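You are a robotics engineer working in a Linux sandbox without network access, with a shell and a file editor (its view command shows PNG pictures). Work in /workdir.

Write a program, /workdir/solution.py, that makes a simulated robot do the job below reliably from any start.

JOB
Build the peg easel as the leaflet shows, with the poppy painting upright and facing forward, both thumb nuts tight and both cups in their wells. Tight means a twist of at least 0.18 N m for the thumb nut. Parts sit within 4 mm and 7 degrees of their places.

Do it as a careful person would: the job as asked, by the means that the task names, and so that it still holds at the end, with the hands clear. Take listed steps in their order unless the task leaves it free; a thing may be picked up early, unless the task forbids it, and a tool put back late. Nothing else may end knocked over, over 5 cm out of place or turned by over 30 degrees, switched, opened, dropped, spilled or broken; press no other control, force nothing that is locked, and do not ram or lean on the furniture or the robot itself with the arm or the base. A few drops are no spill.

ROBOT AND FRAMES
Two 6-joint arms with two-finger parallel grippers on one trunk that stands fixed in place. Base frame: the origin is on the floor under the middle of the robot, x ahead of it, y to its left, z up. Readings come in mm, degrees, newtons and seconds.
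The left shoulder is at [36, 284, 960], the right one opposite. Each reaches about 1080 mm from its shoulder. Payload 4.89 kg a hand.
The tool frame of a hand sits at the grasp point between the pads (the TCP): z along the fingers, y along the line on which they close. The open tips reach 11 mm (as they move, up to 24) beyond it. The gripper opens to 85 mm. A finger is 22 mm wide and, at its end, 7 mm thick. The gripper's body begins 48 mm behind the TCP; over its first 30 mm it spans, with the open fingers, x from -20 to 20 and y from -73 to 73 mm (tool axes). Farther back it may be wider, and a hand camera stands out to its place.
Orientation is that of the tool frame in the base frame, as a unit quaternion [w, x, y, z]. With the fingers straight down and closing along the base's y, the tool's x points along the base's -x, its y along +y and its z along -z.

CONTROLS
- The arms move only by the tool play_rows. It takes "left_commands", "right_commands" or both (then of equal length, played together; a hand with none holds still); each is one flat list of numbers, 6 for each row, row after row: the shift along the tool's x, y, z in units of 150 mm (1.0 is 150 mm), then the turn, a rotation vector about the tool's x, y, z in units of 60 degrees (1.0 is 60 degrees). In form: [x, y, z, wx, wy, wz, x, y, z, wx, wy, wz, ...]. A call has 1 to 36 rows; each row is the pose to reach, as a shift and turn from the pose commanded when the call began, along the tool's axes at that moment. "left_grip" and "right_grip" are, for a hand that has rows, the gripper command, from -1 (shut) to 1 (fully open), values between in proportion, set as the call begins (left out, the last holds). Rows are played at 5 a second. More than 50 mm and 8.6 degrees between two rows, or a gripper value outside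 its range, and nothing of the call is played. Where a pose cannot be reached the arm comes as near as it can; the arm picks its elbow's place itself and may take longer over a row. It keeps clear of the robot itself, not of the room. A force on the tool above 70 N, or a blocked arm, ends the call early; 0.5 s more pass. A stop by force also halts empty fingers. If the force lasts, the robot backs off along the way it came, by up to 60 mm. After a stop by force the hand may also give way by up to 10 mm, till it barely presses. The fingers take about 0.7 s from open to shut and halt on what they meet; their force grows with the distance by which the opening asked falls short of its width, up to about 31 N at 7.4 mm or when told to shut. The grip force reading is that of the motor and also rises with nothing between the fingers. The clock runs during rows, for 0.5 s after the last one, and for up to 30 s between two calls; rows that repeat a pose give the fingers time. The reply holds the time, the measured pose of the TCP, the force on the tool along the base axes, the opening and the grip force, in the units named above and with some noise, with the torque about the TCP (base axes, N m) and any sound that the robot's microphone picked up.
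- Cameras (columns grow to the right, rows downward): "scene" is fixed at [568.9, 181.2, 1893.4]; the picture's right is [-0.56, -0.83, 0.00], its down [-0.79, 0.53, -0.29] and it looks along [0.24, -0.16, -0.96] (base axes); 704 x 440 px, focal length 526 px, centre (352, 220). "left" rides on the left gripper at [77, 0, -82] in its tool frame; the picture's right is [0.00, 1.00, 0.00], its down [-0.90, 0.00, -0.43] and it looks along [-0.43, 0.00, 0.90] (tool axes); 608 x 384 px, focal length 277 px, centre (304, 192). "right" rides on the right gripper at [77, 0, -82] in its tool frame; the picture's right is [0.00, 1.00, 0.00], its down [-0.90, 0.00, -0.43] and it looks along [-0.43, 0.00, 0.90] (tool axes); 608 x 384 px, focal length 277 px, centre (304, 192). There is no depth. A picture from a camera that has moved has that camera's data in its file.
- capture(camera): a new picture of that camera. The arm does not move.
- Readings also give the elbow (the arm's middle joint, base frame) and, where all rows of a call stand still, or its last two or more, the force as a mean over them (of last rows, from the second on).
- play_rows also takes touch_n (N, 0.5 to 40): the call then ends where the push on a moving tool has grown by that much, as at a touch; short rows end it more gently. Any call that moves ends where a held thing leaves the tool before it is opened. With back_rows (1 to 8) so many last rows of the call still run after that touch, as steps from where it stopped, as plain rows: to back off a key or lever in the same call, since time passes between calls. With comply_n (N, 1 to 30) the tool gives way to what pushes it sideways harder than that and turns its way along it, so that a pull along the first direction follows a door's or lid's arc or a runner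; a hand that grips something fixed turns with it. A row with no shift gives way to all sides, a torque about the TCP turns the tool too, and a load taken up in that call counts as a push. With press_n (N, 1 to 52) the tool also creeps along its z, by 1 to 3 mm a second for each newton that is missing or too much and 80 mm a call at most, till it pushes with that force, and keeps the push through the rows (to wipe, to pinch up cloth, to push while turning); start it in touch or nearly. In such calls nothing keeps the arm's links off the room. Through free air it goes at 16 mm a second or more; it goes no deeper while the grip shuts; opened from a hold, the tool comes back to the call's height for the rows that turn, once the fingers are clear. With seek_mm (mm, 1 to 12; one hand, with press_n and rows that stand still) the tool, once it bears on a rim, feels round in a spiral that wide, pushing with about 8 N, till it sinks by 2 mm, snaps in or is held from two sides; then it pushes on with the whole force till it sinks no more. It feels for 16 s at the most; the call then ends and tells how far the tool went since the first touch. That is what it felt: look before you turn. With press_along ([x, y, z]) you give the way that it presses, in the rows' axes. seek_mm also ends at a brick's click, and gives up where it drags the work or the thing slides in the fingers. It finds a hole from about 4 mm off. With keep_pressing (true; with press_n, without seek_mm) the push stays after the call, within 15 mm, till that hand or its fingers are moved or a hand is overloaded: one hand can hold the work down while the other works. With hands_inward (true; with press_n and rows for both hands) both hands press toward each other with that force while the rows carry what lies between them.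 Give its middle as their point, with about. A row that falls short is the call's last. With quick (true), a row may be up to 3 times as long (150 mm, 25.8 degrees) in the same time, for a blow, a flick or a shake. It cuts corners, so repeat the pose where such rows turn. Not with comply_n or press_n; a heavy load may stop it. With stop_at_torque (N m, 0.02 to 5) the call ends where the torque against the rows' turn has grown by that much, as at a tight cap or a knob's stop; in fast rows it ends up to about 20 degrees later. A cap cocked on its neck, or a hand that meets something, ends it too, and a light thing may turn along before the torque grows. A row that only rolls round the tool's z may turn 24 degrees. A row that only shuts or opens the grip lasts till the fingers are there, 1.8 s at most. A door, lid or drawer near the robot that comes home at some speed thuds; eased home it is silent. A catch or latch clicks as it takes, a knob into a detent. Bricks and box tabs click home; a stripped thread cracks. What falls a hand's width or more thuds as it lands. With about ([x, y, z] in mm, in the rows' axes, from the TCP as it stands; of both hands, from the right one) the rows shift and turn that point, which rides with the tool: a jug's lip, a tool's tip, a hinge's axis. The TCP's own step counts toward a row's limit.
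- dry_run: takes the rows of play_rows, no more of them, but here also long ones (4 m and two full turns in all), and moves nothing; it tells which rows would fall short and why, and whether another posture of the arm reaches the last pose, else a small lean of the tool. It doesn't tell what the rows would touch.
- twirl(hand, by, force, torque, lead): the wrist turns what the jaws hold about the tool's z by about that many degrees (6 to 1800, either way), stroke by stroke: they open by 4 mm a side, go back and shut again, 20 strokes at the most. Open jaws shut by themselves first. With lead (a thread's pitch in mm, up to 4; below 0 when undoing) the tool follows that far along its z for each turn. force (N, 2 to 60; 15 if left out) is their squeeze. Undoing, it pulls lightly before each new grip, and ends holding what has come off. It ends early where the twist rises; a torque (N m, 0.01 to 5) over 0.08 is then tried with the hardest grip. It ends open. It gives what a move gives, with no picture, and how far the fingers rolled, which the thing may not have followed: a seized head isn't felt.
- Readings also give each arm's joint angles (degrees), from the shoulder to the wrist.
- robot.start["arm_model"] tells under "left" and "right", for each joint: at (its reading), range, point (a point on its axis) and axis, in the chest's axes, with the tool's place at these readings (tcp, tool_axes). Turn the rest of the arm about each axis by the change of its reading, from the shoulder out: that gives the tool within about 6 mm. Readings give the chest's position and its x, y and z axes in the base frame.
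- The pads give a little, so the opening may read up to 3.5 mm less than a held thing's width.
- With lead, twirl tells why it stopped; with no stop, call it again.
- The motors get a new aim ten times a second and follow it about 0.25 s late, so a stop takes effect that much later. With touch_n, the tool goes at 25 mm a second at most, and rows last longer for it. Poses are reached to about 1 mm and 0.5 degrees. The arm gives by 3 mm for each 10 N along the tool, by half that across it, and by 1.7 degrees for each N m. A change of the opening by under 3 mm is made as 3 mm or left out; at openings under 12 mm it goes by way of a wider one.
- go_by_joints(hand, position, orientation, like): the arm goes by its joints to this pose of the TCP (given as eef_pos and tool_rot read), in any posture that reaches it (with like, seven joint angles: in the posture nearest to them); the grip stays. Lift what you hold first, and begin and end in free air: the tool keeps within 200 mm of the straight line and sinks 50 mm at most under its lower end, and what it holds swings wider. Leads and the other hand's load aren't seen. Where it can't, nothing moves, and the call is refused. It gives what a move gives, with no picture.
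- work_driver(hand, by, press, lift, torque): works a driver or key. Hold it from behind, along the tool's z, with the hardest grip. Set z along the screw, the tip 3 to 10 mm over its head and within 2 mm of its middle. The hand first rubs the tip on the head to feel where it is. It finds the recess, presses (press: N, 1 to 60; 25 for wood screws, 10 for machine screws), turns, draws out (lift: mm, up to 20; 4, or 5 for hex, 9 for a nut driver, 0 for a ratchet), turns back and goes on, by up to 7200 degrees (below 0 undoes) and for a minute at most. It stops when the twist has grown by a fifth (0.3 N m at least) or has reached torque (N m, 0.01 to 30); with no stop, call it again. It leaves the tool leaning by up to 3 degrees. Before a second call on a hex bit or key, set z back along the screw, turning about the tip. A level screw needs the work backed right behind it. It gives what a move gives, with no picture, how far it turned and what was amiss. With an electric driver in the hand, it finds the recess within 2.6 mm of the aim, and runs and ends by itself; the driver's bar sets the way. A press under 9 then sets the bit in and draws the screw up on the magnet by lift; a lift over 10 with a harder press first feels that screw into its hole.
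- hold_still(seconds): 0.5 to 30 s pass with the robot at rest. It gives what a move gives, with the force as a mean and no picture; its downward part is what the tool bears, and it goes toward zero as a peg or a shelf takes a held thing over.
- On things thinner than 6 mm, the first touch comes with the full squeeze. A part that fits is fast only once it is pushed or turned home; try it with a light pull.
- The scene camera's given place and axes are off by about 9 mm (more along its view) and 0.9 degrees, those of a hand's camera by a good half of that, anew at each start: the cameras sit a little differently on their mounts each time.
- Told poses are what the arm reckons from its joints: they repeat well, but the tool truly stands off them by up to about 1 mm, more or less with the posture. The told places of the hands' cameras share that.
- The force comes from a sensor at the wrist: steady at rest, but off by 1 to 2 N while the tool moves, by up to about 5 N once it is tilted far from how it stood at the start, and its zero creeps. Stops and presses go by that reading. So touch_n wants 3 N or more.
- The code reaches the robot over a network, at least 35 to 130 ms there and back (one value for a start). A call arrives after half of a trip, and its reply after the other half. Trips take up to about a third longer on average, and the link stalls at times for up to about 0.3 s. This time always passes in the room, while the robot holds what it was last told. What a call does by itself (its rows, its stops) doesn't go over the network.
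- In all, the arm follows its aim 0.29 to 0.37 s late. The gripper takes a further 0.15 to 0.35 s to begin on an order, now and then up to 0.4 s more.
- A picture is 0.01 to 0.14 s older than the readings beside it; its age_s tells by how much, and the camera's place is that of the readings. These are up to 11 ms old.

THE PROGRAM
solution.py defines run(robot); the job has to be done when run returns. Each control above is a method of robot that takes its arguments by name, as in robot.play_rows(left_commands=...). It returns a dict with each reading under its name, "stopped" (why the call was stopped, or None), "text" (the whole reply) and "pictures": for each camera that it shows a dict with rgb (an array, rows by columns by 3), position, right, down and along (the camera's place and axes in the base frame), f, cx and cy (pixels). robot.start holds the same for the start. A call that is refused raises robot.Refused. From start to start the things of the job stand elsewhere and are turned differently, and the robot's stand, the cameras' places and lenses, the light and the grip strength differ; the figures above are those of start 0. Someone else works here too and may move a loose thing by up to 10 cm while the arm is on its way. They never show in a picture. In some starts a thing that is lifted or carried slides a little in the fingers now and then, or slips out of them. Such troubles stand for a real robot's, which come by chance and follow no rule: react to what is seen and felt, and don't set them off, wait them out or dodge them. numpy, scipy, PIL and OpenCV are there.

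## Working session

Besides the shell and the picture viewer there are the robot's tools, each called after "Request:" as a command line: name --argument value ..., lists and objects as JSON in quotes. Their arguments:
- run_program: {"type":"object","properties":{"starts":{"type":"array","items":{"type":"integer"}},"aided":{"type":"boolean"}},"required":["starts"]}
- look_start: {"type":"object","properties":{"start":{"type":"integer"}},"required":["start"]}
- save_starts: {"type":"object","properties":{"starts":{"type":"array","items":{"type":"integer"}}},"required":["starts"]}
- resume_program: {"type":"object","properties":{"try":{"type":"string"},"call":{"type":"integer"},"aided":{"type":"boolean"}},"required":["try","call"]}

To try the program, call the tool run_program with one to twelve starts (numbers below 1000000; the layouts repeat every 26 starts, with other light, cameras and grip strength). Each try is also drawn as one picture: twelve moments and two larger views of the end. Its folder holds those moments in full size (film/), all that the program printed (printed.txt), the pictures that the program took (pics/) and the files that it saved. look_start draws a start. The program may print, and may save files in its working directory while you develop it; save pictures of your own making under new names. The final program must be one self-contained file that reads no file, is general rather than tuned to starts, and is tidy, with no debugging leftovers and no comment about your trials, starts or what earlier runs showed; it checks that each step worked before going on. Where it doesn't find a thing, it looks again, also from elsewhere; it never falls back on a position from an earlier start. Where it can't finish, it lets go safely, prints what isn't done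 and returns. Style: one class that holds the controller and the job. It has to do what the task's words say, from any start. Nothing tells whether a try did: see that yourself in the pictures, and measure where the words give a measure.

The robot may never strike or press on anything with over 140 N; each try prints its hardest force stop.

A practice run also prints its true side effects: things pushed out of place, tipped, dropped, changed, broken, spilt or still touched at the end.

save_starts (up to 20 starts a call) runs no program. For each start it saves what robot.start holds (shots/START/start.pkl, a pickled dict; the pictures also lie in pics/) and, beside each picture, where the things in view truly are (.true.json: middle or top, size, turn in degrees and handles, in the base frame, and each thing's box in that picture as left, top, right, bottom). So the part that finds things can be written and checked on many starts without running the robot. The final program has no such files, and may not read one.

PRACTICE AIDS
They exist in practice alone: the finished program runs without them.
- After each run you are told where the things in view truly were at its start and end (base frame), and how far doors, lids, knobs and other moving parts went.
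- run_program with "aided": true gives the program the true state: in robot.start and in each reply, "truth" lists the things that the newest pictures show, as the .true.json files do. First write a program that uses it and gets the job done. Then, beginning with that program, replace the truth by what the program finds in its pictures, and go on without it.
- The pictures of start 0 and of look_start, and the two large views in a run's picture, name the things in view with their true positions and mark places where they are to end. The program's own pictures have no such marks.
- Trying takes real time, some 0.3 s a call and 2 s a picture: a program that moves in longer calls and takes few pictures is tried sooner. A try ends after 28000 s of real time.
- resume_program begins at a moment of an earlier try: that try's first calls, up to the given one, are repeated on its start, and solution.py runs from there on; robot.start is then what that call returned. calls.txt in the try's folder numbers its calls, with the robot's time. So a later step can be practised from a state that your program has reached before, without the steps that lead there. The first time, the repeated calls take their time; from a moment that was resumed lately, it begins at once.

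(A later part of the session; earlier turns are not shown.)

```bash
cd /workdir; cat src/60_plan.py src/70_hand.py
```

```text
    # ------------------------------------------------------------ choosing grasps

    def strain(self, side, poses, gap, without=(), brush=0.0):
        """The cost of the tool passing through poses: low with room and reach to spare, infinite without.

        After setbacks the costs are shaken, so that another way gets its turn.
        """
        joints, spare = self.solve_joints(side, poses)
        if spare.min() < 3 or np.abs(np.diff(joints, axis=0)).max() > 60:
            return np.inf
        least = 40.0
        for pose in poses:
            balls = self.body(side, pose, gap)
            balls[:, 3] += 4 * (balls[:, 3] > 12) + 6 * (balls[:, 3] > 44)
            least = min(least, self.room(balls, without, ground=6) + brush)
            if least < 1.2:
                return np.inf
        roll = np.abs(joints[:, 5]).max()
        return 8 / least + 20 / (spare.min() + 5) + roll / 400 + max(roll - 155, 0) / 8 + self.doubt * self.random.random()

    def pick_options(self, side, thing, pose):
        """For each grasp that can take the thing at pose: its cost, the thing's pose as a twin, and the opening."""
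        options, family = {}, self.family(thing)
        if thing.model.round and abs(pose[2, 2]) < 0.99:
            pose = frame(pose[:3, 3], pose[:3, 2], np.cross(UP, pose[:3, 2]))
        for index, grasp in enumerate(thing.model.grasps):
            tools = [(pose @ twin, pose @ twin @ grasp.pose) for twin in thing.model.twins]
            tools = [pair for pair in tools if pair[1][2, 2] < -0.5 and abs(pair[1][2, 1]) < 0.8]
            for place, tool in tools:
                path = [tool, tool @ shift(z=-20), tool @ shift(z=-60), shift(z=40) @ tool]
                for margin, brush, extra in ((14, 0, 0), (7, 0, 1), (6, 2.5, 6)):
                    cost = extra + 2 * (1 + tool[2, 2]) + 2 * abs(tool[2, 1]) + grasp.cost
                    if cost < options.get(index, [np.inf])[0]:
                        cost += self.strain(side, path, grasp.width + margin, family[:1], brush)
                        if cost < options.get(index, [np.inf])[0]:
                            options[index] = (cost, place, grasp.width + margin)
        return options

    def seat_of(self, task, twin, height=0.0):
        """A part's pose on the base, height mm short of its seat, as the uprights that take it really stand."""
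        pose = shift(*-height * task.way) @ task.seat @ twin
        hosts = [t for t in self.all_of(UPRIGHT) if t.seat is not None and np.sign(t.seat[0, 3]) in task.hosts]
        if not hosts:
            return pose
        top = UPRIGHT.cloud[UPRIGHT.cloud[:, 2] > 170]
        meant, real = (np.vstack([carry(getattr(t, key), top) for t in hosts]) for key in ("meant", "seat"))
        rotation = Rotation.align_vectors(real - real.mean(0), meant - meant.mean(0))[0]
        return shift(*real.mean(0)) @ spin(rotation.as_rotvec(degrees=True)) @ shift(*-meant.mean(0)) @ pose

    def approach(self, task, twin, grip, height):
        """The tool pose that holds a part height mm short of its seat."""
        return self.base.pose @ self.seat_of(task, twin, height) @ inverse(grip)

    def stop_short(self, task, grip, width):
        """How far from its seat a part comes to a stop: a nut at its thread, a peg where the fingertips would touch."""
        if task.model is not PEG:
            return THREAD_LENGTH * (task.model is NUT)
        corners = carry(inverse(grip), [[x, 0, tip(width)] for x in (-11, 11)])
        return max(0.0, 2 - corners[:, 2].min())

    def seat_option(self, side, thing, task, grip, width):
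        """The cost of mounting a part that is held with this grip, and the twin of its seat that is easiest."""
        short = self.stop_short(task, grip, width)
        heights = np.linspace(short * (task.model is PEG), task.entry + 25, 3 + int(task.entry / 40))
        best = (np.inf, None)
        if short > 13 or task.model is NUT and angle(grip[:3, 2], -UP) > 8:
            return best
        for twin in task.model.twins:
            path = [self.approach(task, twin, grip, height) for height in heights]
            if path[0][2, 2] < 0.1:
                cost = self.strain(side, [path[0] @ shift(z=-45)] + path, width + 10, [thing])
                best = min(best, (cost, twin), key=lambda option: option[0])
        return best

    def seat_costs(self, thing, task):
        return {side: [self.seat_option(side, thing, task, inverse(grasp.pose), grasp.width)[0]
                       for grasp in thing.model.grasps] for side in SIDES}

    def choose(self, thing, pose, follow_costs):
        """The cheapest way to take a thing at pose, given what each grasp costs afterwards; None if there is none."""
        plans = [Record(cost=cost + follow_costs[side][index], side=side, grasp=thing.model.grasps[index], pose=place,
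                        opening=opening)
                 for side in SIDES if min(follow_costs[side]) < np.inf
                 for index, (cost, place, opening) in self.pick_options(side, thing, pose).items()]
        return min((plan for plan in plans if plan.cost < np.inf), key=lambda plan: plan.cost, default=None)

    def free_places(self, thing, rest, toward):
        """Poses in which a thing would rest clear of everything else; roomy ones with y near toward come first."""
        model, places, boards = thing.model, [], self.all_of(BOARD)
        window = (self.table.near + 50, -495), (self.table.near + 300, 500)
        for (x, y), yaw in product(np.dstack(self.grid(window, 45)).reshape(-1, 2),
                                   range(0, 360, 360 if model.round and abs(rest[2, 2]) > 0.99 else 45)):
            pose = shift(x, y, self.table.height) @ turn("z", yaw) @ rest
            points = carry(pose, model.cloud[::2])
            over = np.min([np.max(np.abs(carry(inverse(b.pose), points)[:, :2]) - [150, 130], axis=1) for b in boards], 0)
            if points[:, 0].min() > self.table.near + 25 and (over.min() > 6 or over.max() < -12):
                lift = BOARD_THICKNESS * (over.max() < 0)
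                room = self.room_among(dots(points + lift * UP), [thing] + boards, 40)
                if room > 12:
                    remote = abs(x - self.table.near - 110) + 0.6 * abs(y - toward)
                    places.append((remote / 10 - room, len(places), shift(z=lift) @ pose))
        return [place[2] for place in sorted(places)]

    def choose_detour(self, thing, seat_costs):
        """A way to take a thing and a place to lay it that lead on to a grasp that can mount it; None if there is none."""
        model = thing.model
        now = {side: self.pick_options(side, thing, thing.pose) for side in SIDES}
        useful = {(side, k) for side in SIDES for k, cost in enumerate(seat_costs[side]) if cost < np.inf}
        stops = [Record(place=place, options=None) for rest in model.lays for toward in (thing.pose[1, 3], 0)
                 for place in self.free_places(thing, rest, toward)[:24]]
        for _ in range(3 * any(now.values())):
            further = set()
            for stop in stops:
                stop.options = stop.options or {side: self.pick_options(side, thing, stop.place) for side in SIDES}
                grasps = {(side, k) for side in SIDES for k in stop.options[side]}
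                if grasps & useful:
                    further |= grasps
                    shared = [(now[side][k][0] + stop.options[side][k][0], side, k) for side, k in grasps if k in now[side]]
                    if shared:
                        cost, side, k = min(shared)
                        return Record(cost=cost, side=side, grasp=model.grasps[k], pose=now[side][k][1],
                                      opening=now[side][k][2], place=stop.options[side][k][1])
            useful |= further
        return None

    def choose_drag(self, thing):
        """A way to draw a hemmed-in thing out with the fingertips on its top; None if there is none."""
        model, boards = thing.model, self.all_of(BOARD)
        points, bulk = carry(thing.pose, model.cloud) + 3 * UP, carry(thing.pose, model.solids[0][0][:3, 3])
        top = bulk + 99 * UP * crossing(bulk[None], bulk + 99 * UP, thing.pose @ model.solids[0][0], *model.solids[0][1:])[1]
        least, moves = min(self.room_among(dots(points), [thing]), 2) - 0.5, []
        for move in np.vstack([ring(distance, 16)[0] for distance in (20, 35, 55)]):
            way = np.vstack([points + share * move for share in (0.25, 0.5, 0.75, 1)])
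            if self.room_among(dots(way), [thing]) > least and (bulk + move)[0] > self.table.near + 40:
                room = self.room_among(dots(points + move), [thing] + boards, 60)
                moves.append((length(move) / 8 - room - 3 * self.doubt * self.random.random(), len(moves), move))
        plans, gap = [], 22 * (model is CUP and thing.pose[2, 2] > 0.6)
        for _, _, move in sorted(moves)[:10]:
            is_free = any(self.pick_options(side, thing, shift(*move) @ thing.pose) for side in SIDES)
            for side, yaw, tilt in product(SIDES, range(0, 360, 30), (0, 25, -25)):
                tool = shift(*top) @ turn("z", yaw) @ shift(z=0.2 * abs(tilt)) @ turn("y", 180 + tilt) @ shift(z=-tip(gap))
                path = [tool @ shift(z=-50), tool, shift(*move) @ tool, shift(*move) @ tool @ shift(z=-50)]
                cost = self.strain(side, path, gap, [thing]) + abs(tilt) / 10 + 10 * (not is_free)
                plans.append(Record(cost=cost, side=side, tool=tool, move=move, gap=gap))
            if min(plan.cost for plan in plans) < 10:
                break
        return min((plan for plan in plans if plan.cost < np.inf), key=lambda plan: plan.cost, default=None)

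    def choose_carry(self, goal):
        """A hand, a grasp and a low way by which the base gets to goal; None if there is none."""
        base, plans = self.base, []
        family = self.family(base)
        points = carry(inverse(base.pose), self.cloud(base))
        rotation = untwist(inverse(base.pose) @ goal)[5]
        ways = []
        for yaw in (rotation, rotation - 360 * np.sign(rotation))[:1 + (abs(rotation) > 150)]:
            for lift, early in product((14, 28, 48), (1, 0.5, 2)):
                steps = np.linspace(0, 1, 6 + int(abs(yaw) / 8))
                way = [shift(*(goal - base.pose)[:3, 3] * t ** early + lift * UP) @ base.pose @ turn("z", yaw * t)
                       for t in steps]
                if min(self.room(dots(carry(pose, points)), family) for pose in way) > 6:
                    ways.append(way + [goal])
                    break
        for side, way in product(SIDES, ways):
            for index, (cost, _, opening) in self.pick_options(side, base, base.pose).items():
                grasp = BASE.grasps[index]
                path = [pose @ grasp.pose for pose in way] + [goal @ grasp.pose @ shift(z=-60)]
                start, base.pose = base.pose, goal
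                cost += self.strain(side, path[-3:], opening, family[:1])
                base.pose = start
                cost += self.strain(side, path, opening, family)
                plans.append(Record(cost=cost, side=side, grasp=grasp, pose=base.pose, opening=opening, way=way))
        return min((plan for plan in plans if plan.cost < np.inf), key=lambda plan: plan.cost, default=None)

    # ------------------------------------------------------------ taking and setting down

    def still_holds(self, side):
        thing = self.held[side]
        return bool(thing) and max(thing.width - 6, 1) < self.gap(side) < thing.width + 4

    def check_hold(self, side):
        if not self.still_holds(side):
            raise Setback(f"the {self.held[side].model.name} has left the fingers")

    def shows_depth(self, thing, pictures):
        """Whether the pictures tell how far a held thing is from its hand's camera; a cup mirrors too much for that."""
        return len(pictures) > 1 and thing.model is not CUP

    def grip_freedom(self, thing, pictures):
        free = self.shows_depth(thing, pictures) or not thing.model.round
        return self.freedom(thing, [3, 0.4, 2 if free else 0.15, 0.7, 5 if free else 1.5, 0.7], SIGHT)

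    def fit_grip(self, side, pictures):
        """Fits how a thing sits in the fingers; the hand's own picture is the first."""
        thing = self.held[side]
        start, tries, deep = thing.grip, [], self.shows_depth(thing, pictures)
        trials = [(depth, 0) for depth in (0, 3, -3, 6, -6)] if deep else [(0, 0), (0, 8)]
        for attempt in range(len(trials) + 12):
            if attempt < len(trials):
                slide, slack = shift(z=trials[attempt][0]), trials[attempt][1]
            elif max(tries)[0] < thing.model.enough:
                slide = twist(self.random.normal(size=6) * [4, 0, 3 * deep, 0, 8, 0])
            else:
                break
            thing.grip = SIGHT @ slide @ inverse(SIGHT) @ start
            self.fit(pictures, [self.grip_freedom(thing, pictures)], (5, 3, 2, 1.5), slack)
            tries.append((self.likeness(pictures, thing), attempt, thing.grip))
        likeness, _, thing.grip = max(tries)
        thing.pose = self.aim[side] @ thing.grip
        return likeness

    def measure_grip(self, side):
        self.check_hold(side)
        return self.fit_grip(side, [self.capture(side)])

    def grasp(self, thing, plan, pictures):
        """Closes the fingers on a loose thing, after a last look that it is still there."""
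        side, grasp = plan.side, plan.grasp
        thing.pose = plan.pose
        if self.arm_room(side, [plan.pose @ grasp.pose]) < 90:
            self.park_other(side)
        self.travel(side, plan.pose @ grasp.pose @ shift(z=-60), gap=plan.opening)
        picture = self.capture(side)
        self.settle(pictures + [picture], thing)
        if self.likeness([picture], thing) < 0.6 * thing.model.enough:
            raise Setback(f"the {thing.model.name} is no longer where it was")
        tool = self.where(thing) @ grasp.pose
        self.line(side, tool @ shift(z=-26))
        self.line(side, tool, step=5, touch_n=6)
        if apart(self.tool(side), tool)[0] > 3:
            self.line(side, tool @ shift(z=-60))
            raise Setback(f"the fingers met something on their way to the {thing.model.name}")
        self.set_gap(side, 0)
        thing.grip, thing.width, self.held[side] = inverse(grasp.pose), grasp.width, thing
        if not self.still_holds(side):
            self.draw_back(side, plan.opening)
            raise Setback(f"the fingers missed the {thing.model.name}")
        thing.pose, thing.seat = self.aim[side] @ thing.grip, None

    def take(self, thing, plan, pictures):
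        self.grasp(thing, plan, pictures)
        self.line(plan.side, shift(z=40) @ self.aim[plan.side], step=12)
        self.measure_grip(plan.side)

    def draw_back(self, side, opening):
        """Opens the fingers and draws them back."""
        self.held[side] = None
        if self.gap(side) < opening - 3:
            self.play(side, [self.aim[side]] * 5, min(opening, 85))
        if apart(self.tool(side), self.aim[side])[0] > 1.5:
            self.aim[side] = self.tool(side)
        for back in (50, 30):
            if self.solve_joints(side, self.aim[side] @ shift(z=-back))[1] > 0:
                self.line(side, self.aim[side] @ shift(z=-back), step=12)
                break

    def set_down(self, side, place):
        """Lowers what a hand holds onto place till it touches, and lets go."""
        thing = self.held[side]
        self.line(side, shift(z=6) @ place @ inverse(thing.grip), step=12)
        self.line(side, shift(z=-3) @ place @ inverse(thing.grip), step=2, touch_n=4)
        self.draw_back(side, thing.width + 12)
        thing.pose = place

    def move_base(self, goal):
        """Lifts the base a little and carries it to goal."""
        base = self.base
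        for _ in range(5):
            pictures = self.inspect(base, self.free_hand(base))
            distance, turned = apart(base.pose, goal)
            if distance < 10 and turned < 4:
                return
            plan = self.choose_carry(goal)
            if plan is None:
                raise Setback("the base cannot be carried to its place")
            self.park_other(plan.side)
            self.grasp(base, plan, pictures)
            for pose in plan.way[:1]:
                self.line(plan.side, pose @ plan.grasp.pose, step=8)
            if self.play(plan.side, [pose @ plan.grasp.pose for pose in plan.way[1:-1]]):
                raise Setback("the base was stopped on its way")
            self.set_down(plan.side, goal)
        raise Setback("the base does not stay at its place")

    def lay_down(self, side, place):
        thing = self.held[side]
        self.travel(side, shift(z=40) @ place @ inverse(thing.grip))
        self.measure_grip(side)
        self.set_down(side, place)

    def put_away(self, side):
        """Lays what a hand holds at a free place: as it lies best, or else as it hangs."""
        thing = self.held[side]
        model = thing.model
        for rest in (model.rests[0], resting(DOWN @ thing.grip, model.cloud, model.middle)):
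            places = self.free_places(thing, rest, thing.pose[1, 3])[:100]
            for place, twin in product(places, model.twins[::3] if model.round else model.twins):
                tool = place @ twin @ inverse(thing.grip)
                path = [tool, tool @ shift(z=-50), shift(z=40) @ tool]
                if tool[2, 2] < -0.5 and self.strain(side, path, thing.width + 12, [thing]) < np.inf:
                    return self.lay_down(side, place @ twin)
        raise Setback(f"there is no place to lay the {model.name}")

    def drag(self, thing):
        """Draws a thing that no grasp can take to where there is more room."""
        plan = self.choose_drag(thing)
        if plan is None:
            raise Setback(f"no grasp can take the {thing.model.name}")
        side, tool = plan.side, plan.tool
        self.park_other(side)
        self.travel(side, tool @ shift(z=-50), gap=plan.gap)
        self.line(side, shift(z=10) @ tool)
        if self.line(side, shift(z=-5) @ tool, step=2, touch_n=3):
            rows = [shift(*share * plan.move) @ self.aim[side] for share in np.linspace(0, 1, int(length(plan.move) / 3))]
            self.play(side, rows, press_n=4, press_along=(-tool[2, :3]).tolist())
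            thing.pose = shift(*plan.move) @ thing.pose
        self.line(side, shift(z=10) @ self.aim[side], step=5)
        self.line(side, self.aim[side] @ shift(z=-40))

    def fetch(self, task):
        """Takes a part for task in a grasp that can mount it, laying it down anew first if need be; gives the hand."""
        for _ in range(6):
            things = [t for t in self.loose() if t.model is task.model]
            costs = self.seat_costs(things[0], task)
            plans = [self.choose(t, t.pose, costs) for t in things]
            thing, plan = min(zip(things, plans), key=lambda pair: pair[1].cost if pair[1] else np.inf)
            pictures = self.inspect(thing, plan.side if plan else self.free_hand(thing))
            costs = self.seat_costs(thing, task)
            plan = self.choose(thing, thing.pose, costs)
            if plan:
                self.take(thing, plan, pictures)
                return plan.side
            plan = self.choose_detour(thing, costs)
            if plan:
                self.take(thing, plan, pictures)
                self.lay_down(plan.side, plan.place)
            else:
                self.drag(thing)
        raise Setback(f"the {task.model.name} cannot be brought into a fit grasp")
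```

```bash
cd /workdir; cat src/80_job.py src/50_look.py
```

```text
    # ------------------------------------------------------------ the job

    def task(self, model, seat, entry, tight=None, play=0.4, mouths=((0, 0, 0),), hosts=(), way=-MAST[:3, 2],
             slants=STEEP):
        """A part's seat on the base and how it gets there.

        The part goes along way; entry and tight tell how far before the seat it first meets the easel and where its
        mouths (points of the part) have to be right within play. hosts are the sides of the uprights that take it.
        """
        return Record(model=model, seat=seat, entry=entry, tight=tight or entry, play=play, hosts=hosts, way=way,
                      mouths=np.array(mouths, float), slants=slants, depths=(2, 16) if slants is LEVEL else (2,),
                      yaw=-90 if model is UPRIGHT or model is PEG else 90, twin=EYE, part=None, fast=False, done=False)

    def leaflet(self):
        """The tasks in the order of the leaflet."""
        feet, both = MAST @ shift(z=-SOCKET_DEPTH), (-1, 1)

        def pair(y, z):
            return [(-60, y, z), (60, y, z)]

        return ([self.task(UPRIGHT, feet @ shift(-60 * sign), SOCKET_DEPTH) for sign in both]
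                + [self.task(PEG, feet @ shift(-60 * sign, -8, 56) @ turn("x", 90), 26, mouths=[(0, 0, -26)],
                             hosts=[-sign], way=MAST[:3, 1]) for sign in both]
                + [self.task(LEDGE, feet @ shift(0, -11, 63.5), 206.5, 176.5, 0.5, pair(11, 0), both, slants=LEVEL),
                   self.task(PAINTING, feet @ shift(0, -17, 83.5), 15, 10, 0.7, pair(0, 0)),
                   self.task(HOLDER, feet @ shift(0, -11, 204.5), 65.5, 26.5, 0.6, pair(11, 9), both, slants=LEVEL),
                   self.task(RAIL, feet @ shift(z=240), 30, 30, 0.6, pair(0, 0), both, slants=LEVEL)]
                + [self.task(NUT, feet @ shift(60 * sign, 0, 256), 14, hosts=[sign], slants=LEVEL) for sign in both]
                + [self.task(CUP, shift(45 * sign, -78.5, 20), 10, way=-UP) for sign in both])

    def stand(self, task):
        """Where the base is worked on: between the boards, near the table's edge and away from the next long part.

        With its front away from the robot, it is turned a little so that the nearer arm gets round to the wells.
        """
        x = np.clip(EASY_REACH, self.table.near + 118, self.table.near + 148)
        y = np.mean([board.pose[1, 3] for board in self.all_of(BOARD)])
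        yaw = task.yaw + 1.5 * np.degrees(np.arctan2(y, x)) * (task.yaw > 0)
        aside = 25 * np.sign(y - self.middle(self.all_of(UPRIGHT if task.yaw < 0 else LEDGE)[0])[1])
        points, places = carry(inverse(self.base.pose), self.cloud(self.base)), []
        for ahead, left in product(range(0, 60, 10), range(-40, 41, 4)):
            pose = shift(x + ahead, y + left, self.table.height) @ turn("z", yaw)
            room = self.room_among(dots(carry(pose, points)), self.family(self.base), 10)
            places.append((2 * ahead + abs(left - aside) - 20 * room, len(places), pose))
        return min(places)[2]

    def let_go(self, task, keep):
        """Frees the hands, unless keep lets one hold on to its part."""
        for side in SIDES:
            thing, self.aim[side] = self.held[side], self.tool(side)
            if not thing:
                continue
            if thing is self.base:
                flat = frame(np.r_[thing.pose[:2, 3], self.table.height], UP, thing.pose[:3, 1] * [1, 1, 0])
                if self.still_holds(side):
                    self.set_down(side, flat)
                else:
                    self.draw_back(side, thing.width + 12)
                thing.pose = flat
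            elif self.still_holds(side):
                self.withdraw(side, task)
                if not keep:
                    self.put_away(side)
            else:
                height, misses = self.offsets(task, thing.pose)
                if height < task.entry + 30 and length(misses).max() < 8:
                    self.release(side, task, 0.0)
                else:
                    self.lose(thing)
                self.draw_back(side, thing.width + 12)

    def recover(self, task, keep):
        """After a setback: frees the hands and looks where things are."""
        self.let_go(task, keep)
        for side in SIDES:
            if not self.held[side]:
                self.park(side)
        self.inspect(self.base, self.free_hand(self.base))
        while self.lost:
            self.find_again(self.lost[-1])
            self.lost.pop()

    def review(self):
        """Looks the easel over, and takes up again the tasks whose parts are no longer in place."""
        tasks = [task for task in self.tasks if task.done]
        if not tasks:
            return
        points = self.cloud(self.base)[::6]
        pictures = [picture for side in SIDES for picture in self.look_at(side, points, 340, 1, (35, 50))]
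        self.fit_easel(pictures)
        for task in tasks:
            thing = task.part
            shown = max([self.in_sight(p, carry(self.where(thing), thing.model.cloud), thing).mean() for p in pictures] + [0])
            if shown > 0.5 and self.likeness(pictures, thing) < 0.6 * thing.model.enough:
                task.done = bool(self.examine(task)) and self.is_home(task)

    def do(self, task):
        """Sets the base right for a task and mounts its part, unless an earlier task turns out to need doing again."""
        if self.site is None or apart(self.base.pose, self.site)[0] > 35 or task.yaw != self.yaw:
            self.set_base(task)
        if self.next_task() is task:
            self.install(task)
            task.done = True

    def set_base(self, task):
        self.let_go(task, keep=False)
        self.move_base(self.stand(task))
        self.site, self.yaw = self.base.pose, task.yaw
        self.review()

    def next_task(self):
        """The first task that is open, unless other kinds of parts have been built over its place."""
        tasks = self.tasks[[task.done for task in self.tasks].index(False):] if self.undone() else []
        return tasks[0] if tasks and all(t.model is tasks[0].model for t in tasks if t.done) else None

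    def undone(self):
        return [task.model.name for task in self.tasks if not task.done]

    def persist(self, step, task):
        """Does a step, and does it again after each setback."""
        for attempt in range(8):
            try:
                self.doubt = min(max(attempt - 1, 0), 3)
                if attempt:
                    self.recover(task, keep=attempt % 2)
                return step(task)
            except Setback as setback:
                print(f"Setback: {setback}.")
        raise Setback("too many setbacks")

    def build(self):
        self.take_stock()
        for _ in range(2 * len(self.tasks)):
            task = self.next_task()
            if task is None:
                break
            self.persist(self.do, task)
            if not self.undone():
                self.persist(lambda _: self.review(), task)

    def run(self):
        for step in (self.build, lambda: self.let_go(self.next_task(), keep=False), *(lambda s=s: self.park(s) for s in SIDES)):
            try:
                step()
            except Setback as setback:
                print(f"Cannot go on: {setback}.")
        print("Not done: " + ", ".join(self.undone()) if self.undone() else "The easel is built.")


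def run(robot):
    EaselBuilder(robot).run()

    # ------------------------------------------------------------ looking

    def survey(self, jitter):
        """Pictures of the whole table from both hands."""
        views = [(800, 440, 330, -10, 8), (840, 280, 300, -80, 5), (830, 40, 320, -70, -12),
                 (810, 60, 320, 0, 0), (820, 90, 290, 100, 8), (800, 300, 320, 70, 12)]
        pictures = []
        for side, sign in SIDES.items():
            if self.held[side]:
                continue
            self.park_other(side)
            for view in views:
                x, y, distance, yaw, pitch = view + jitter * self.random.normal(size=5) * [30, 40, 15, 15, 5]
                pose = turn("z", yaw * sign) @ turn("y", pitch) @ DOWN
                pose = shift(*[x, y * sign, self.table.height] - carry(pose @ LENS, [0, -36, distance + 10])) @ pose
                if self.route(side, pose) is not None:
                    self.travel(side, pose, gap=85)
                    pictures.append(self.capture(side))
        return pictures

    def calibrate(self, pictures, things, reaches, slack=0):
        """Fits how the cameras sit on the hands together with the poses of things."""
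        unknowns = [self.unknown(self.mount, side, [5, 5, 6, 0.6, 0.6, 0.6]) for side in SIDES]
        for thing in things:
            flat = thing.model is BASE or thing.model is BOARD
            unknowns.append(self.freedom(thing, [10, 10, 0.05, 0.05, 0.05, 5] if flat else [3, 3, 2, 2, 2, 2]))
        self.fit(pictures, unknowns, reaches, slack)

    def find_base(self, pictures):
        """Finds the base, and with it roughly how the cameras sit on the hands."""
        for pose in self.outline_guesses(BASE, BASE.rests[0], pictures, self.window(), 3):
            base, self.mount = self.new_thing(BASE, pose), {side: EYE for side in SIDES}
            self.calibrate(pictures, [base], (4, 4, 3, 2, 1.5, 1.5), slack=14)
            if self.likeness(pictures, base) > BASE.enough:
                self.base, self.things = base, [base]
                return

    def find_edges(self, pictures):
        """Finds the table's near edge, and the foot of the leaflet behind the boards."""
        boards = np.mean([board.pose[0, 3] for board in self.all_of(BOARD)])
        grid = self.grid(((boards - 290, -500), (boards - 165, 500)), 2.0)
        edges = self.slopes_from_above(pictures, "canvas", grid, self.table.height).real.mean(1)
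        self.table.near, self.table.far = grid[0][np.argmax(edges), 0], boards + 170

    def window(self, beyond=0):
        """The corners of the part of the table on which things are looked for."""
        near, far = self.table.near or 600, self.table.far or 1060
        return np.array([(near, -590 - beyond), (far + beyond, 590 + beyond)])

    def take_stock(self):
        """Finds the table's edge and every part, looking again from other places for what is missing."""
        pictures = []
        for attempt in range(4):
            pictures += self.survey(jitter=attempt > 0)
            if not self.base:
                self.find_base(pictures)
            for model, count in STOCK if self.base else ():
                if len(self.all_of(model)) < count:
                    rests = model.rests if attempt else model.rests[:1]
                    for likeness, thing in self.search(model, pictures, self.window(), rests, 3 + 2 * count + attempt):
                        if likeness > model.enough and len(self.all_of(model)) < count and not self.crowded(thing):
                            self.things.append(thing)
                    if model is BOARD and len(self.all_of(model)) == count:
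                        self.find_edges(pictures)
            missing = [model.name for model, count in STOCK if len(self.all_of(model)) < count]
            if not missing:
                break
        else:
            raise Setback("not found: " + ", ".join(missing))
        self.calibrate(pictures, [t for t in self.things if t.model.colour in ("wood", "board")], (2, 1.5))
        self.things.append(self.new_thing(RACK, self.all_of(PAINTING)[0].pose))

    def vantage(self, side, points, distance, slants, taken=(), without=None, coming=()):
        """A tool pose within easy reach that shows the points well, from another side than the eyes taken.

        It keeps clear of the poses that the other tool is coming to.
        """
        centre, other = points.mean(0), np.vstack([self.other_arm(side, pose) for pose in [None, *coming]])
        balls = self.body(OTHER[side], self.aim[OTHER[side]], self.gap(OTHER[side]))
        things = [(t.model, self.where(t)) for t in self.things if t is not without]
        rolls = np.array([turn("z", roll) for roll in range(0, 360, 30)])
        poses, costs = [], []
        for slant, azimuth in product({*slants, min(slants) - 15}, range(0, 360, 20)):
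            ray = shift(*centre) @ turn("z", azimuth) @ turn("y", 180 - slant)
            alike = sum(max(0, 1 - angle(-ray[:3, 2], before - centre) / 60) for before in taken)
            for scale in (1, 1.25, 1.6):
                hid = 1 - self.unblocked(carry(ray, [0, 0, -scale * distance]), points, balls, things).mean()
                poses += list(ray @ rolls @ shift(0, 0.12 * scale * distance, -scale * distance) @ inverse(LENS))
                costs += [5 * hid + 4 * alike + 3 * (scale - 1) + 0.7 * (slant not in slants)] * len(rolls)
        joints, spare = self.solve_joints(side, poses)
        effort = length((joints - self.solve_joints(side, self.aim[side])[0]) * [1, 1, 0.6, 0.6, 0.6, 0.3])
        order = [k for k in np.argsort(costs + effort / 100) if spare[k] > 10]
        clear = (poses[k] for k in order if self.free_room(side, poses[k], other, 85) > 14)
        return next((pose for pose in islice(clear, 6) if self.route(side, pose) is not None), None)

    def look_at(self, side, points, distance, count, slants=(20, 35), without=None):
        """Up to count pictures of the points from different sides."""
        pictures = []
        for _ in range(count):
            taken = [picture.told[:3, 3] for picture in pictures]
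            pose = self.vantage(side, points, distance, slants, taken, without)
            if pose is None:
                self.park_other(side)
                pose = self.vantage(side, points, distance, slants, taken, without)
            if pose is not None:
                self.travel(side, pose, gap=85)
                pictures.append(self.capture(side))
        return pictures

    def loose(self):
        return [t for t in self.things if t.seat is None and t.model.grasps and not self.is_held(t)]

    def is_gone(self, pictures, thing):
        """Whether the pictures show a thing's place well, and the thing is not there."""
        shown = sum(self.in_sight(p, carry(thing.pose, thing.model.cloud), thing).mean() for p in pictures
                    if length(p.told[:3, 3] - self.middle(thing)) < 380)
        if shown < 1.3 or self.likeness(pictures, thing) > 0.8 * thing.model.enough:
            return False
        before = thing.pose
        if self.settle(pictures, thing, rough=True) > thing.model.enough:
            return False
        thing.pose = before
        return True

    def lose(self, thing):
        """Books a thing as fallen to the table, to be looked for."""
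        thing.pose, thing.seat = shift(*self.middle(thing)[:2], self.table.height) @ thing.model.rests[0], None
        self.lost.append(thing)

    def free_hand(self, thing):
        """The empty hand that is nearest to a thing."""
        return max((side for side in SIDES if not self.held[side]), key=lambda s: SIDES[s] * (self.middle(thing)[1] - 1))

    def find_again(self, thing):
        """Looks for a thing that is not where it was: first around that place, then all over the table."""
        model, centre = thing.model, np.r_[self.middle(thing)[:2], self.table.height + 10]
        family = self.family(thing)
        side = self.free_hand(thing)
        around = centre + np.vstack([ring(70, 8)[0], ring(130, 8)[0]])
        pictures = []
        for reach in (150, 1000, 1000):
            if reach < 1000:
                pictures += self.look_at(side, around, 330 if len(family) == 1 else 470, 3, (10, 25), thing)
            else:
                pictures += self.survey(jitter=len(pictures) > 3)
            window = np.clip([centre[:2] - reach, centre[:2] + reach], *self.window(90))
            everything, self.things = self.things, [t for t in self.things if not any(t is f for f in family)]
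            found = [t for likeness, t in self.search(model, pictures, window, model.rests)
                     if likeness > model.enough and not self.crowded(t)]
            self.things = everything
            if found:
                thing.pose = found[0].pose
                return
        raise Setback(f"the {model.name} cannot be found")

    def inspect(self, thing, side):
        """Measures a loose thing from close by, and follows up whatever is seen to have been moved."""
        model = thing.model
        for _ in range(3):
            pictures = self.look_at(side, carry(thing.pose, model.cloud[::3]), 165 + 0.7 * model.radius,
                                    3 if model.round else 2, without=thing)
            others = [t for t in self.loose() if t is not thing and self.is_gone(pictures, t)]
            best = self.unstick(pictures, thing, self.settle(pictures, thing, rough=True))
            if model.round and best < 0.8:
                window = self.middle(thing)[:2] + [[-30, -30], [30, 30]]
                everything, self.things = self.things, [t for t in self.things if t is not thing]
                for likeness, other in self.search(model, pictures, window, model.rests, 2):
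                    if likeness > best and not self.crowded(other):
                        best, thing.pose = likeness, other.pose
                self.things = everything
            for other in others + [thing] * int(best < model.enough):
                self.find_again(other)
            if best >= model.enough and not others:
                return pictures
        raise Setback(f"the {model.name} cannot be made out")
```

```bash
cd /workdir; cat src/75_mount.py src/77_nut.py
```

```text
    # ------------------------------------------------------------ mounting

    def fit_easel(self, pictures, part=None):
        """Fits the base, its uprights and a held or just mounted part to pictures; the first one sets the frame."""
        base = self.base
        base.pose = frame(np.r_[base.pose[:2, 3], self.table.height], UP, base.pose[:3, 1] * [1, 1, 0])
        unknowns = [self.freedom(base, [3, 3, 0.7, 0.2, 0.2, 1.5])]
        for picture in pictures:
            picture.error = EYE
        unknowns += [self.unknown(vars(p), "error", [1.2, 1.2, 1.2, 0.15, 0.15, 0.15]) for p in pictures[1:]]
        for upright in self.all_of(UPRIGHT):
            if upright.seat is not None and upright is not part:
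                upright.seat = upright.meant
                unknowns.append(self.freedom(upright, [0.1, 0.1, 0.4, 0.3, 0.4, 0.3],
                                             upright.seat @ shift(z=SOCKET_DEPTH / 2)))
        if part:
            unknowns.append(self.grip_freedom(part, pictures) if part.seat is None else self.freedom(part, [1, 1, 3, 1, 1, 1]))
        self.fit(pictures, unknowns, (5, 3, 2, 1.5, 1.2))

    def check_easel(self, pictures):
        share, points = self.agreement(pictures, self.base)
        if points > 40 and share < 0.55:
            raise Setback("the easel is not where it was")

    def observe(self, side, earlier=(), afresh=True):
        """Looks with both hands at the easel and at the part in the hand of side."""
        self.check_hold(side)
        thing = self.held[side]
        pictures = [self.capture(side), self.capture(OTHER[side])]
        if self.in_sight(pictures[1], self.cloud(thing), thing).mean() < 0.05:
            pictures.pop()
        pictures += earlier
        if afresh:
            self.fit_easel(pictures)
            if self.agreement(pictures, self.base)[0] < 0.55:
                self.fit(pictures, [self.freedom(self.base, [8, 8, 0.1, 0.1, 0.1, 4])], (4, 3, 2), slack=14)
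            self.fit_grip(side, pictures[:1] if thing.model is CUP else pictures)
        self.fit_easel(pictures, thing)
        self.check_easel(pictures)
        return pictures

    def watch(self, side, task, earlier=()):
        """Brings the free hand's camera to where it sees a held part meet its place; tells whether it could."""
        thing, other = self.held[side], OTHER[side]
        height = min(task.tight + 4, self.height_left(side, task))
        coming = [self.approach(task, task.twin, thing.grip, h) for h in (height, max(height - 25, 0))]
        points = np.vstack([carry(coming[0] @ thing.grip, ring(15, 8)[0] + mouth - depth * UP)
                            for mouth in task.mouths for depth in task.depths])
        eyes = [carry(self.aim[side], LENS[:3, 3])] + [picture.told[:3, 3] for picture in earlier]
        thing.pose = coming[0] @ thing.grip
        pose = self.vantage(other, points, 160 + 30 * len(task.mouths), task.slants, eyes, coming=coming)
        thing.pose = self.aim[side] @ thing.grip
        if pose is not None:
            self.travel(other, pose, gap=85)
        return pose is not None

    def way(self, task):
        return self.base.pose[:3, :3] @ task.way

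    def offsets(self, task, pose):
        """How far a part at pose is from its seat along its way, and how its mouths stand off that way."""
        off = carry(pose, task.mouths) - carry(self.base.pose @ self.seat_of(task, task.twin), task.mouths)
        heights = -off @ self.way(task)
        return heights.mean(), off + np.outer(heights, self.way(task))

    def height_left(self, side, task):
        return self.offsets(task, self.aim[side] @ self.held[side].grip)[0]

    def run_up(self, side, task, height):
        """The joints lag a little behind their aims, so a part always arrives the way that it is to go on."""
        poses = [self.approach(task, task.twin, self.held[side].grip, height + h) for h in (8, 8, 6, 4, 2, 0)]
        self.line(side, poses[0], step=10)
        self.play(side, poses)

    def align(self, side, task):
        """Lines a held part up just short of where it fits tightly, by what the cameras show of both."""
        thing = self.held[side]
        self.watch(side, task)
        earlier = self.observe(side)[1:]
        for attempt in range(1, 6):
            self.run_up(side, task, task.tight + 4)
            if attempt == 1 and not self.watch(side, task, earlier):
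                earlier = []
            self.observe(side, earlier, afresh=attempt == 1)
            misses = self.offsets(task, thing.pose)[1]
            miss = max(length(misses.mean(0)), 0.5 * length(misses).max())
            turned = apart(self.base.pose @ self.seat_of(task, task.twin), thing.pose)[1]
            if miss < task.play + 0.1 * attempt and turned < 0.7 + 0.1 * attempt:
                break

    def advance(self, side, task, height, force, step=3):
        """Moves a held part on along its way till it is height mm short of its seat or meets this force."""
        thing, free = self.held[side], self.force(side)
        aside = self.offsets(task, self.aim[side] @ thing.grip)[1].mean(0)
        goal = shift(*aside) @ self.approach(task, task.twin, thing.grip, height)
        if not self.line(side, goal, step=step, touch_n=force):
            self.ease(side, free)
        self.check_hold(side)

    def press(self, side, task, force, **options):
        along, free = self.aim[side][:3, :3].T @ self.way(task), self.force(side)
        self.play(side, [self.aim[side]] * 4, press_n=force, press_along=along.tolist(), **options)
        self.ease(side, free)
        self.check_hold(side)

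    def withdraw(self, side, task):
        """Draws a held part off the easel, the way it came."""
        height, misses = self.offsets(task, self.aim[side] @ self.held[side].grip)
        if height < task.entry + 12 and length(misses).max() < 30:
            self.line(side, shift(*self.way(task) * (height - task.entry - 14)) @ self.aim[side], step=6)

    def dab(self, side, task):
        """Tries a small part on its place with light touches, ever farther round its aim; tells whether it went in."""
        thing = self.held[side]
        bottom = self.stop_short(task, thing.grip, thing.width) - 3
        across = frame(np.zeros(3), self.way(task), [0, 1, 0])
        for k in range(20):
            aside = shift(*carry(across @ turn("z", 137.5 * k), [0.45 * np.sqrt(k), 0, 0]))
            self.play(side, [aside @ self.approach(task, task.twin, thing.grip, task.tight + h) for h in (8, 8, 5, 3)])
            self.line(side, aside @ self.approach(task, task.twin, thing.grip, bottom), step=1.5, touch_n=4)
            self.check_hold(side)
            if self.height_left(side, task) < task.tight - 4:
                return True
        return False

    def enter(self, side, task, feel):
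        """Gets a lined-up part past its mouth, pressing it on or feeling round if it catches; tells whether it is in."""
        if task.model is NUT or task.model is CUP:
            return self.dab(side, task)
        inside = task.tight - 3.5
        self.advance(side, task, inside - 3, 5, step=1.5)
        self.observe(side)
        if self.height_left(side, task) > inside and task.model is not PEG:
            self.press(side, task, 8, **({"seek_mm": 3} if feel else {}))
            self.observe(side)
        return self.height_left(side, task) < inside

    def slide_home(self, side, task):
        """Moves a part that is past its mouth on to its seat."""
        thing = self.held[side]
        short = self.stop_short(task, thing.grip, thing.width)
        for attempt in range(4 * (self.height_left(side, task) > short + 1.5)):
            if task.model is PEG:
                self.advance(side, task, short or -1, 4)
                self.observe(side)
            else:
                self.advance(side, task, short - 3, 6 + 5 * attempt)
            if self.height_left(side, task) < short + 2:
                return
            if task.model is not PEG:
                self.press(side, task, 9 + 4 * attempt, comply_n=2)
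                self.observe(side)
                if self.height_left(side, task) < short + 2:
                    return

    def release(self, side, task, height):
        """Books the part in a hand as mounted, height mm short of its seat."""
        thing, self.held[side] = self.held[side], None
        thing.meant, thing.seat = task.seat @ task.twin, self.seat_of(task, task.twin, height)
        task.part = thing

    def bring(self, task):
        """Fetches a part, unless a hand holds it already, and carries it to its place; gives the hand."""
        side = next((s for s in SIDES if self.held[s]), None) or self.fetch(task)
        thing = self.held[side]
        cost, twin = self.seat_option(side, thing, task, thing.grip, thing.width)
        if cost == np.inf:
            raise Setback(f"the {thing.model.name} sits badly in the fingers")
        task.twin = twin
        self.travel(side, self.approach(task, twin, thing.grip, task.entry + 20))
        self.measure_grip(side)
        return side

    def take_hold_again(self, task, pictures):
        """Grasps a part that sits on the easel but is not home; gives the hand."""
        thing, plans = task.part, []
        for side, grasp in product(SIDES, thing.model.grasps):
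            grip = inverse(grasp.pose)
            cost, twin = self.seat_option(side, thing, task, grip, grasp.width)
            if cost < np.inf:
                plans.append(Record(cost=cost + grasp.cost + self.stop_short(task, grip, grasp.width), side=side, twin=twin,
                                    grasp=grasp, opening=grasp.width + 10, pose=self.where(thing) @ inverse(task.twin) @ twin))
        if not plans:
            raise Setback(f"no grasp can reach the {thing.model.name} on the easel")
        plan = min(plans, key=lambda option: option.cost)
        thing.seat, task.twin = thing.seat @ inverse(task.twin) @ plan.twin, plan.twin
        thing.meant = task.seat @ plan.twin
        self.grasp(thing, plan, pictures)
        task.part = None
        self.watch(plan.side, task)
        self.observe(plan.side)
        return plan.side

    def push_home(self, task):
        """Taps a peg that sits in its hole the rest of the way with the shut fingers; one long push would wedge it."""
        thing = task.part
        height = self.offsets(task, self.where(thing))[0]
        grips = [inverse(pinch([0, 0, PEG_HEAD], tilt, 0)[0].pose) for tilt in (0, 15)]
        plans = [(*self.seat_option(side, thing, task, grip, 0), side, grip) for side in SIDES for grip in grips]
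        cost, twin, side, grip = min(plans, key=lambda plan: plan[0])
        if cost == np.inf:
            raise Setback("no hand can reach the peg on the easel")
        before = self.approach(task, twin, grip, task.entry + 15)
        self.travel(side, before, gap=0)
        if not self.line(side, self.approach(task, twin, grip, height + 3), step=5, touch_n=4):
            self.play(side, [self.approach(task, twin, grip, h + back)
                             for h in np.arange(height - 2, -3.5, -2) for back in (0, 0, 0, 4, 4, 4)])
        self.line(side, before, step=12)
        thing.seat = self.seat_of(task, task.twin)

    def fit_seat(self, task, pictures):
        """Fits how a part sits on the easel, trying all heights at which it may have stuck; tells its likeness."""
        thing, tries = task.part, []
        self.fit_easel(pictures, thing)
        for height in [None, 0, 4, 8, 13, task.tight, task.entry]:
            if height is not None:
                thing.seat = self.seat_of(task, task.twin, height)
                self.fit(pictures, [self.freedom(thing, [2, 2, 3, 2, 2, 2])], (4, 3, 2, 1.5), slack=5)
            tries.append((self.likeness(pictures, thing), len(tries), thing.seat))
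        likeness, _, thing.seat = max(tries)
        if thing.model.round:
            thing.seat = frame(thing.seat[:3, 3], thing.seat[:3, 2], thing.meant[:3, 1])
        return likeness

    def examine(self, task):
        """Looks at a part that was left on the easel and fits how it sits; gives the pictures, or None if it is gone."""
        thing, pictures = task.part, []
        pose, start = self.where(thing), thing.seat
        points = carry(pose, thing.model.cloud[::2])
        points = points[self.room_for_eyes(points, thing)]
        for side in sorted(SIDES, key=lambda s: -SIDES[s] * (pose[1, 3] - self.base.pose[1, 3] + 1)):
            pictures += self.look_at(side, points, 180 + 0.7 * thing.model.radius, 2, (35, 55, 70), thing)
            if pictures and self.fit_seat(task, pictures) > 0.85 * thing.model.enough:
                if self.agreement(pictures, self.base)[0] > 0.55:
                    return pictures
            thing.seat = start
        return None

    def room_for_eyes(self, points, thing):
        """Which points of a mounted part lie outside the other parts."""
        return np.min([distances(points, self.where(t) @ place, half, is_rod) for t in self.family(self.base)
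                       if t is not thing for place, half, is_rod in t.model.solids], axis=0) > 0.5

    def is_home(self, task):
        thing = task.part
        height, misses = self.offsets(task, self.where(thing))
        leaning = angle(thing.seat[:3, 2], thing.meant[:3, 2])
        return -4 < height < 2.4 and length(misses).max() < 2.6 and leaning < 6 and (task.fast or task.model is not NUT)

    def install(self, task):
        """Mounts one part and makes sure that it sits."""
        for _ in range(6):
            if task.part:
                pictures = self.examine(task)
                if pictures is None:
                    thing, task.part = task.part, None
                    self.lose(thing)
                    raise Setback(f"the {task.model.name} is not on the easel")
                if self.is_home(task):
                    return
                if task.model is PEG:
                    self.push_home(task)
                    continue
                if task.model is NUT and self.offsets(task, self.where(task.part))[0] < THREAD_LENGTH + 3:
                    self.tighten(task, pictures)
                    continue
                side = self.take_hold_again(task, pictures)
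            else:
                side = self.bring(task)
            thing = self.held[side]
            for attempt in range(4):
                height, misses = self.offsets(task, thing.pose)
                if height < task.tight - 3.5 and length(misses).max() < 2.6:
                    break
                if attempt == 3:
                    raise Setback(f"the {thing.model.name} does not go in")
                self.withdraw(side, task)
                self.align(side, task)
                if self.enter(side, task, feel=attempt > 0):
                    break
            self.slide_home(side, task)
            self.release(side, task, max(self.height_left(side, task), 0))
            self.draw_back(side, thing.width + 10)
        raise Setback(f"the {task.model.name} does not go home")

    # ------------------------------------------------------------ thumb nuts

    def wrist_roll(self, side, pose):
        """The last joint's angle at a pose, counted so that turning a nut on lowers it."""
        return SIDES[side] * self.solve_joints(side, pose)[0][5]

    def stroke(self, side, goal, gap, sink=0.0, **options):
        """Sets the fingers and rolls the wrist to the angle goal, sinking by sink mm; tells why it stopped, if it did."""
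        degrees = self.wrist_roll(side, self.aim[side]) - goal
        shares = np.linspace(0, 1, 1 + int(np.ceil(abs(degrees) / 23.9)))
        rows = np.outer(shares, [0, 0, sink / 150, 0, 0, degrees / 60])
        options.update({side + "_commands": rows.ravel().tolist(), side + "_grip": gap / 42.5 - 1})
        stopped = self.call("play_rows", **options)["stopped"]
        self.aim[side] = self.tool(side) if stopped else self.aim[side] @ shift(z=sink) @ turn("z", degrees)
        return stopped

    def ledge_pose(self):
        return self.base.pose @ self.seat_of(next(task for task in self.tasks if task.model is LEDGE), EYE)

    def choose_hands(self, task):
        """A hand that can turn a nut all the way round, and a grasp by which the other one holds the ledge meanwhile."""
        plans, rolls = [], [turn("z", roll) for roll in range(0, 360, 45)]
        for side, end, tilt in product(SIDES, (1, -1), (45, 53, 61)):
            tool = self.approach(task, EYE, inverse(NUT_GRASP), 0)
            twin = turn("z", -self.wrist_roll(side, tool))
            tool = self.approach(task, twin, inverse(NUT_GRASP), 0)
            cost = self.strain(side, [tool, tool @ shift(z=-55)], NUT_OPENING, [task.part])
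            for grasp in pinch([87 * end, 0, 5], tilt * end, 54):
                path = [self.ledge_pose() @ grasp.pose @ shift(z=-back) for back in (0, 30, 60)]
                room = min(self.between(self.body(side, tool @ roll, NUT_OPENING), self.other_arm(side, pose))
                           for roll in rolls for pose in path[::2])
                if room > 15:
                    strain = self.strain(OTHER[side], path, LEDGE_OPENING, self.all_of(LEDGE))
                    plans.append(Record(cost=cost + strain + 40 / room - tilt / 30, side=side, twin=twin, end=end, grasp=grasp))
        plan = min((plan for plan in plans if plan.cost < np.inf), key=lambda plan: plan.cost, default=None)
        if plan is None:
            raise Setback("the hands cannot reach the nut and the ledge at once")
        return plan

    def run_down(self, side, height):
        """Turns a nut that is height mm short of its seat till the twist rises twice in a row; tells whether it did."""
        stops, rolled = 0, 0.0
        while not stops and rolled < 360 * (THREAD_LENGTH + 2) / THREAD_PITCH:
            sink = min(2 * STROKE / 360 * THREAD_PITCH, height)
            stops = int(bool(self.stroke(side, -STROKE, 21, sink, stop_at_torque=0.12)))
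            if not stops:
                self.stroke(side, STROKE, NUT_OPENING)
            height, rolled = height - sink, rolled + 2 * STROKE
        for _ in range(4):
            reply = self.call("twirl", hand=side, by=360, force=15, torque=NUT_TORQUE, lead=THREAD_PITCH * (height > 1))
            self.aim[side] = self.tool(side)
            height -= reply["fingers rolled"] / 360 * THREAD_PITCH
            stops = stops + 1 if "twist" in (reply["stopped"] or "") and (reply["fingers rolled"] < 45 or not stops) else 0
            if stops == 2:
                return True
        return False

    def lift_ledge(self, side, hold, end, steps):
        """Moves the end of the ledge that a hand holds; steps give the shift toward the uprights and the lift."""
        pivot = self.ledge_pose() @ shift(95 * end, 0, 10)
        self.play(side, [pivot @ shift(0, back, lift) @ turn("y", 0.6 * lift * end) @ inverse(pivot) @ hold
                         for back, lift in steps for _ in range(3)])

    def tighten(self, task, pictures):
        """Tightens a nut that sits on its stud.

        The other hand holds the ledge, so that the light easel cannot turn along, and lifts it off the pegs, which
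        work their way out under its weight while the easel is handled. At the end it walks the peg beside it back in,
        by setting the ledge on it, pushing it toward the upright and lifting it again.
        """
        plan, nut = self.choose_hands(task), task.part
        side, helper = plan.side, OTHER[plan.side]
        height = float(np.clip(self.offsets(task, self.where(nut))[0], 0, THREAD_LENGTH))
        waiting = self.ledge_pose() @ plan.grasp.pose @ shift(z=-60)
        self.park_other(helper)
        self.travel(helper, waiting, gap=LEDGE_OPENING)
        self.travel(side, self.approach(task, plan.twin, inverse(NUT_GRASP), 55), gap=NUT_OPENING)
        if apart(self.aim[helper], waiting)[0] > 5:
            raise Setback("the arms block each other")
        latest = [self.capture(side), self.capture(helper)]
        self.fit_easel(latest + pictures, nut)
        self.check_easel(latest)
        hold = self.ledge_pose() @ plan.grasp.pose
        try:
            for hand, goal in ((helper, hold), (side, self.approach(task, plan.twin, inverse(NUT_GRASP), height))):
                self.line(hand, goal @ shift(z=-22))
                if self.line(hand, goal, step=5, touch_n=6) and apart(self.tool(hand), goal)[0] > 2.5:
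                    raise Setback("the fingers met something at the easel")
            self.stroke(side, STROKE, NUT_OPENING)
            self.set_gap(helper, 0)
            if abs(self.gap(helper) - 53) > 5:
                raise Setback("the fingers missed the ledge")
            self.lift_ledge(helper, hold, plan.end, [(0, 2)])
            task.fast = self.run_down(side, height)
            nut.seat = self.seat_of(task, task.twin)
            self.lift_ledge(helper, hold, plan.end, [(-1.5, 2), (-1.5, -0.2), (1.5, -0.2), (1.5, 2)] * 8 + [(0, 2), (0, 0)])
        finally:
            self.set_gap(side, NUT_OPENING)
            self.draw_back(helper, LEDGE_OPENING)
            self.draw_back(side, NUT_OPENING)
```

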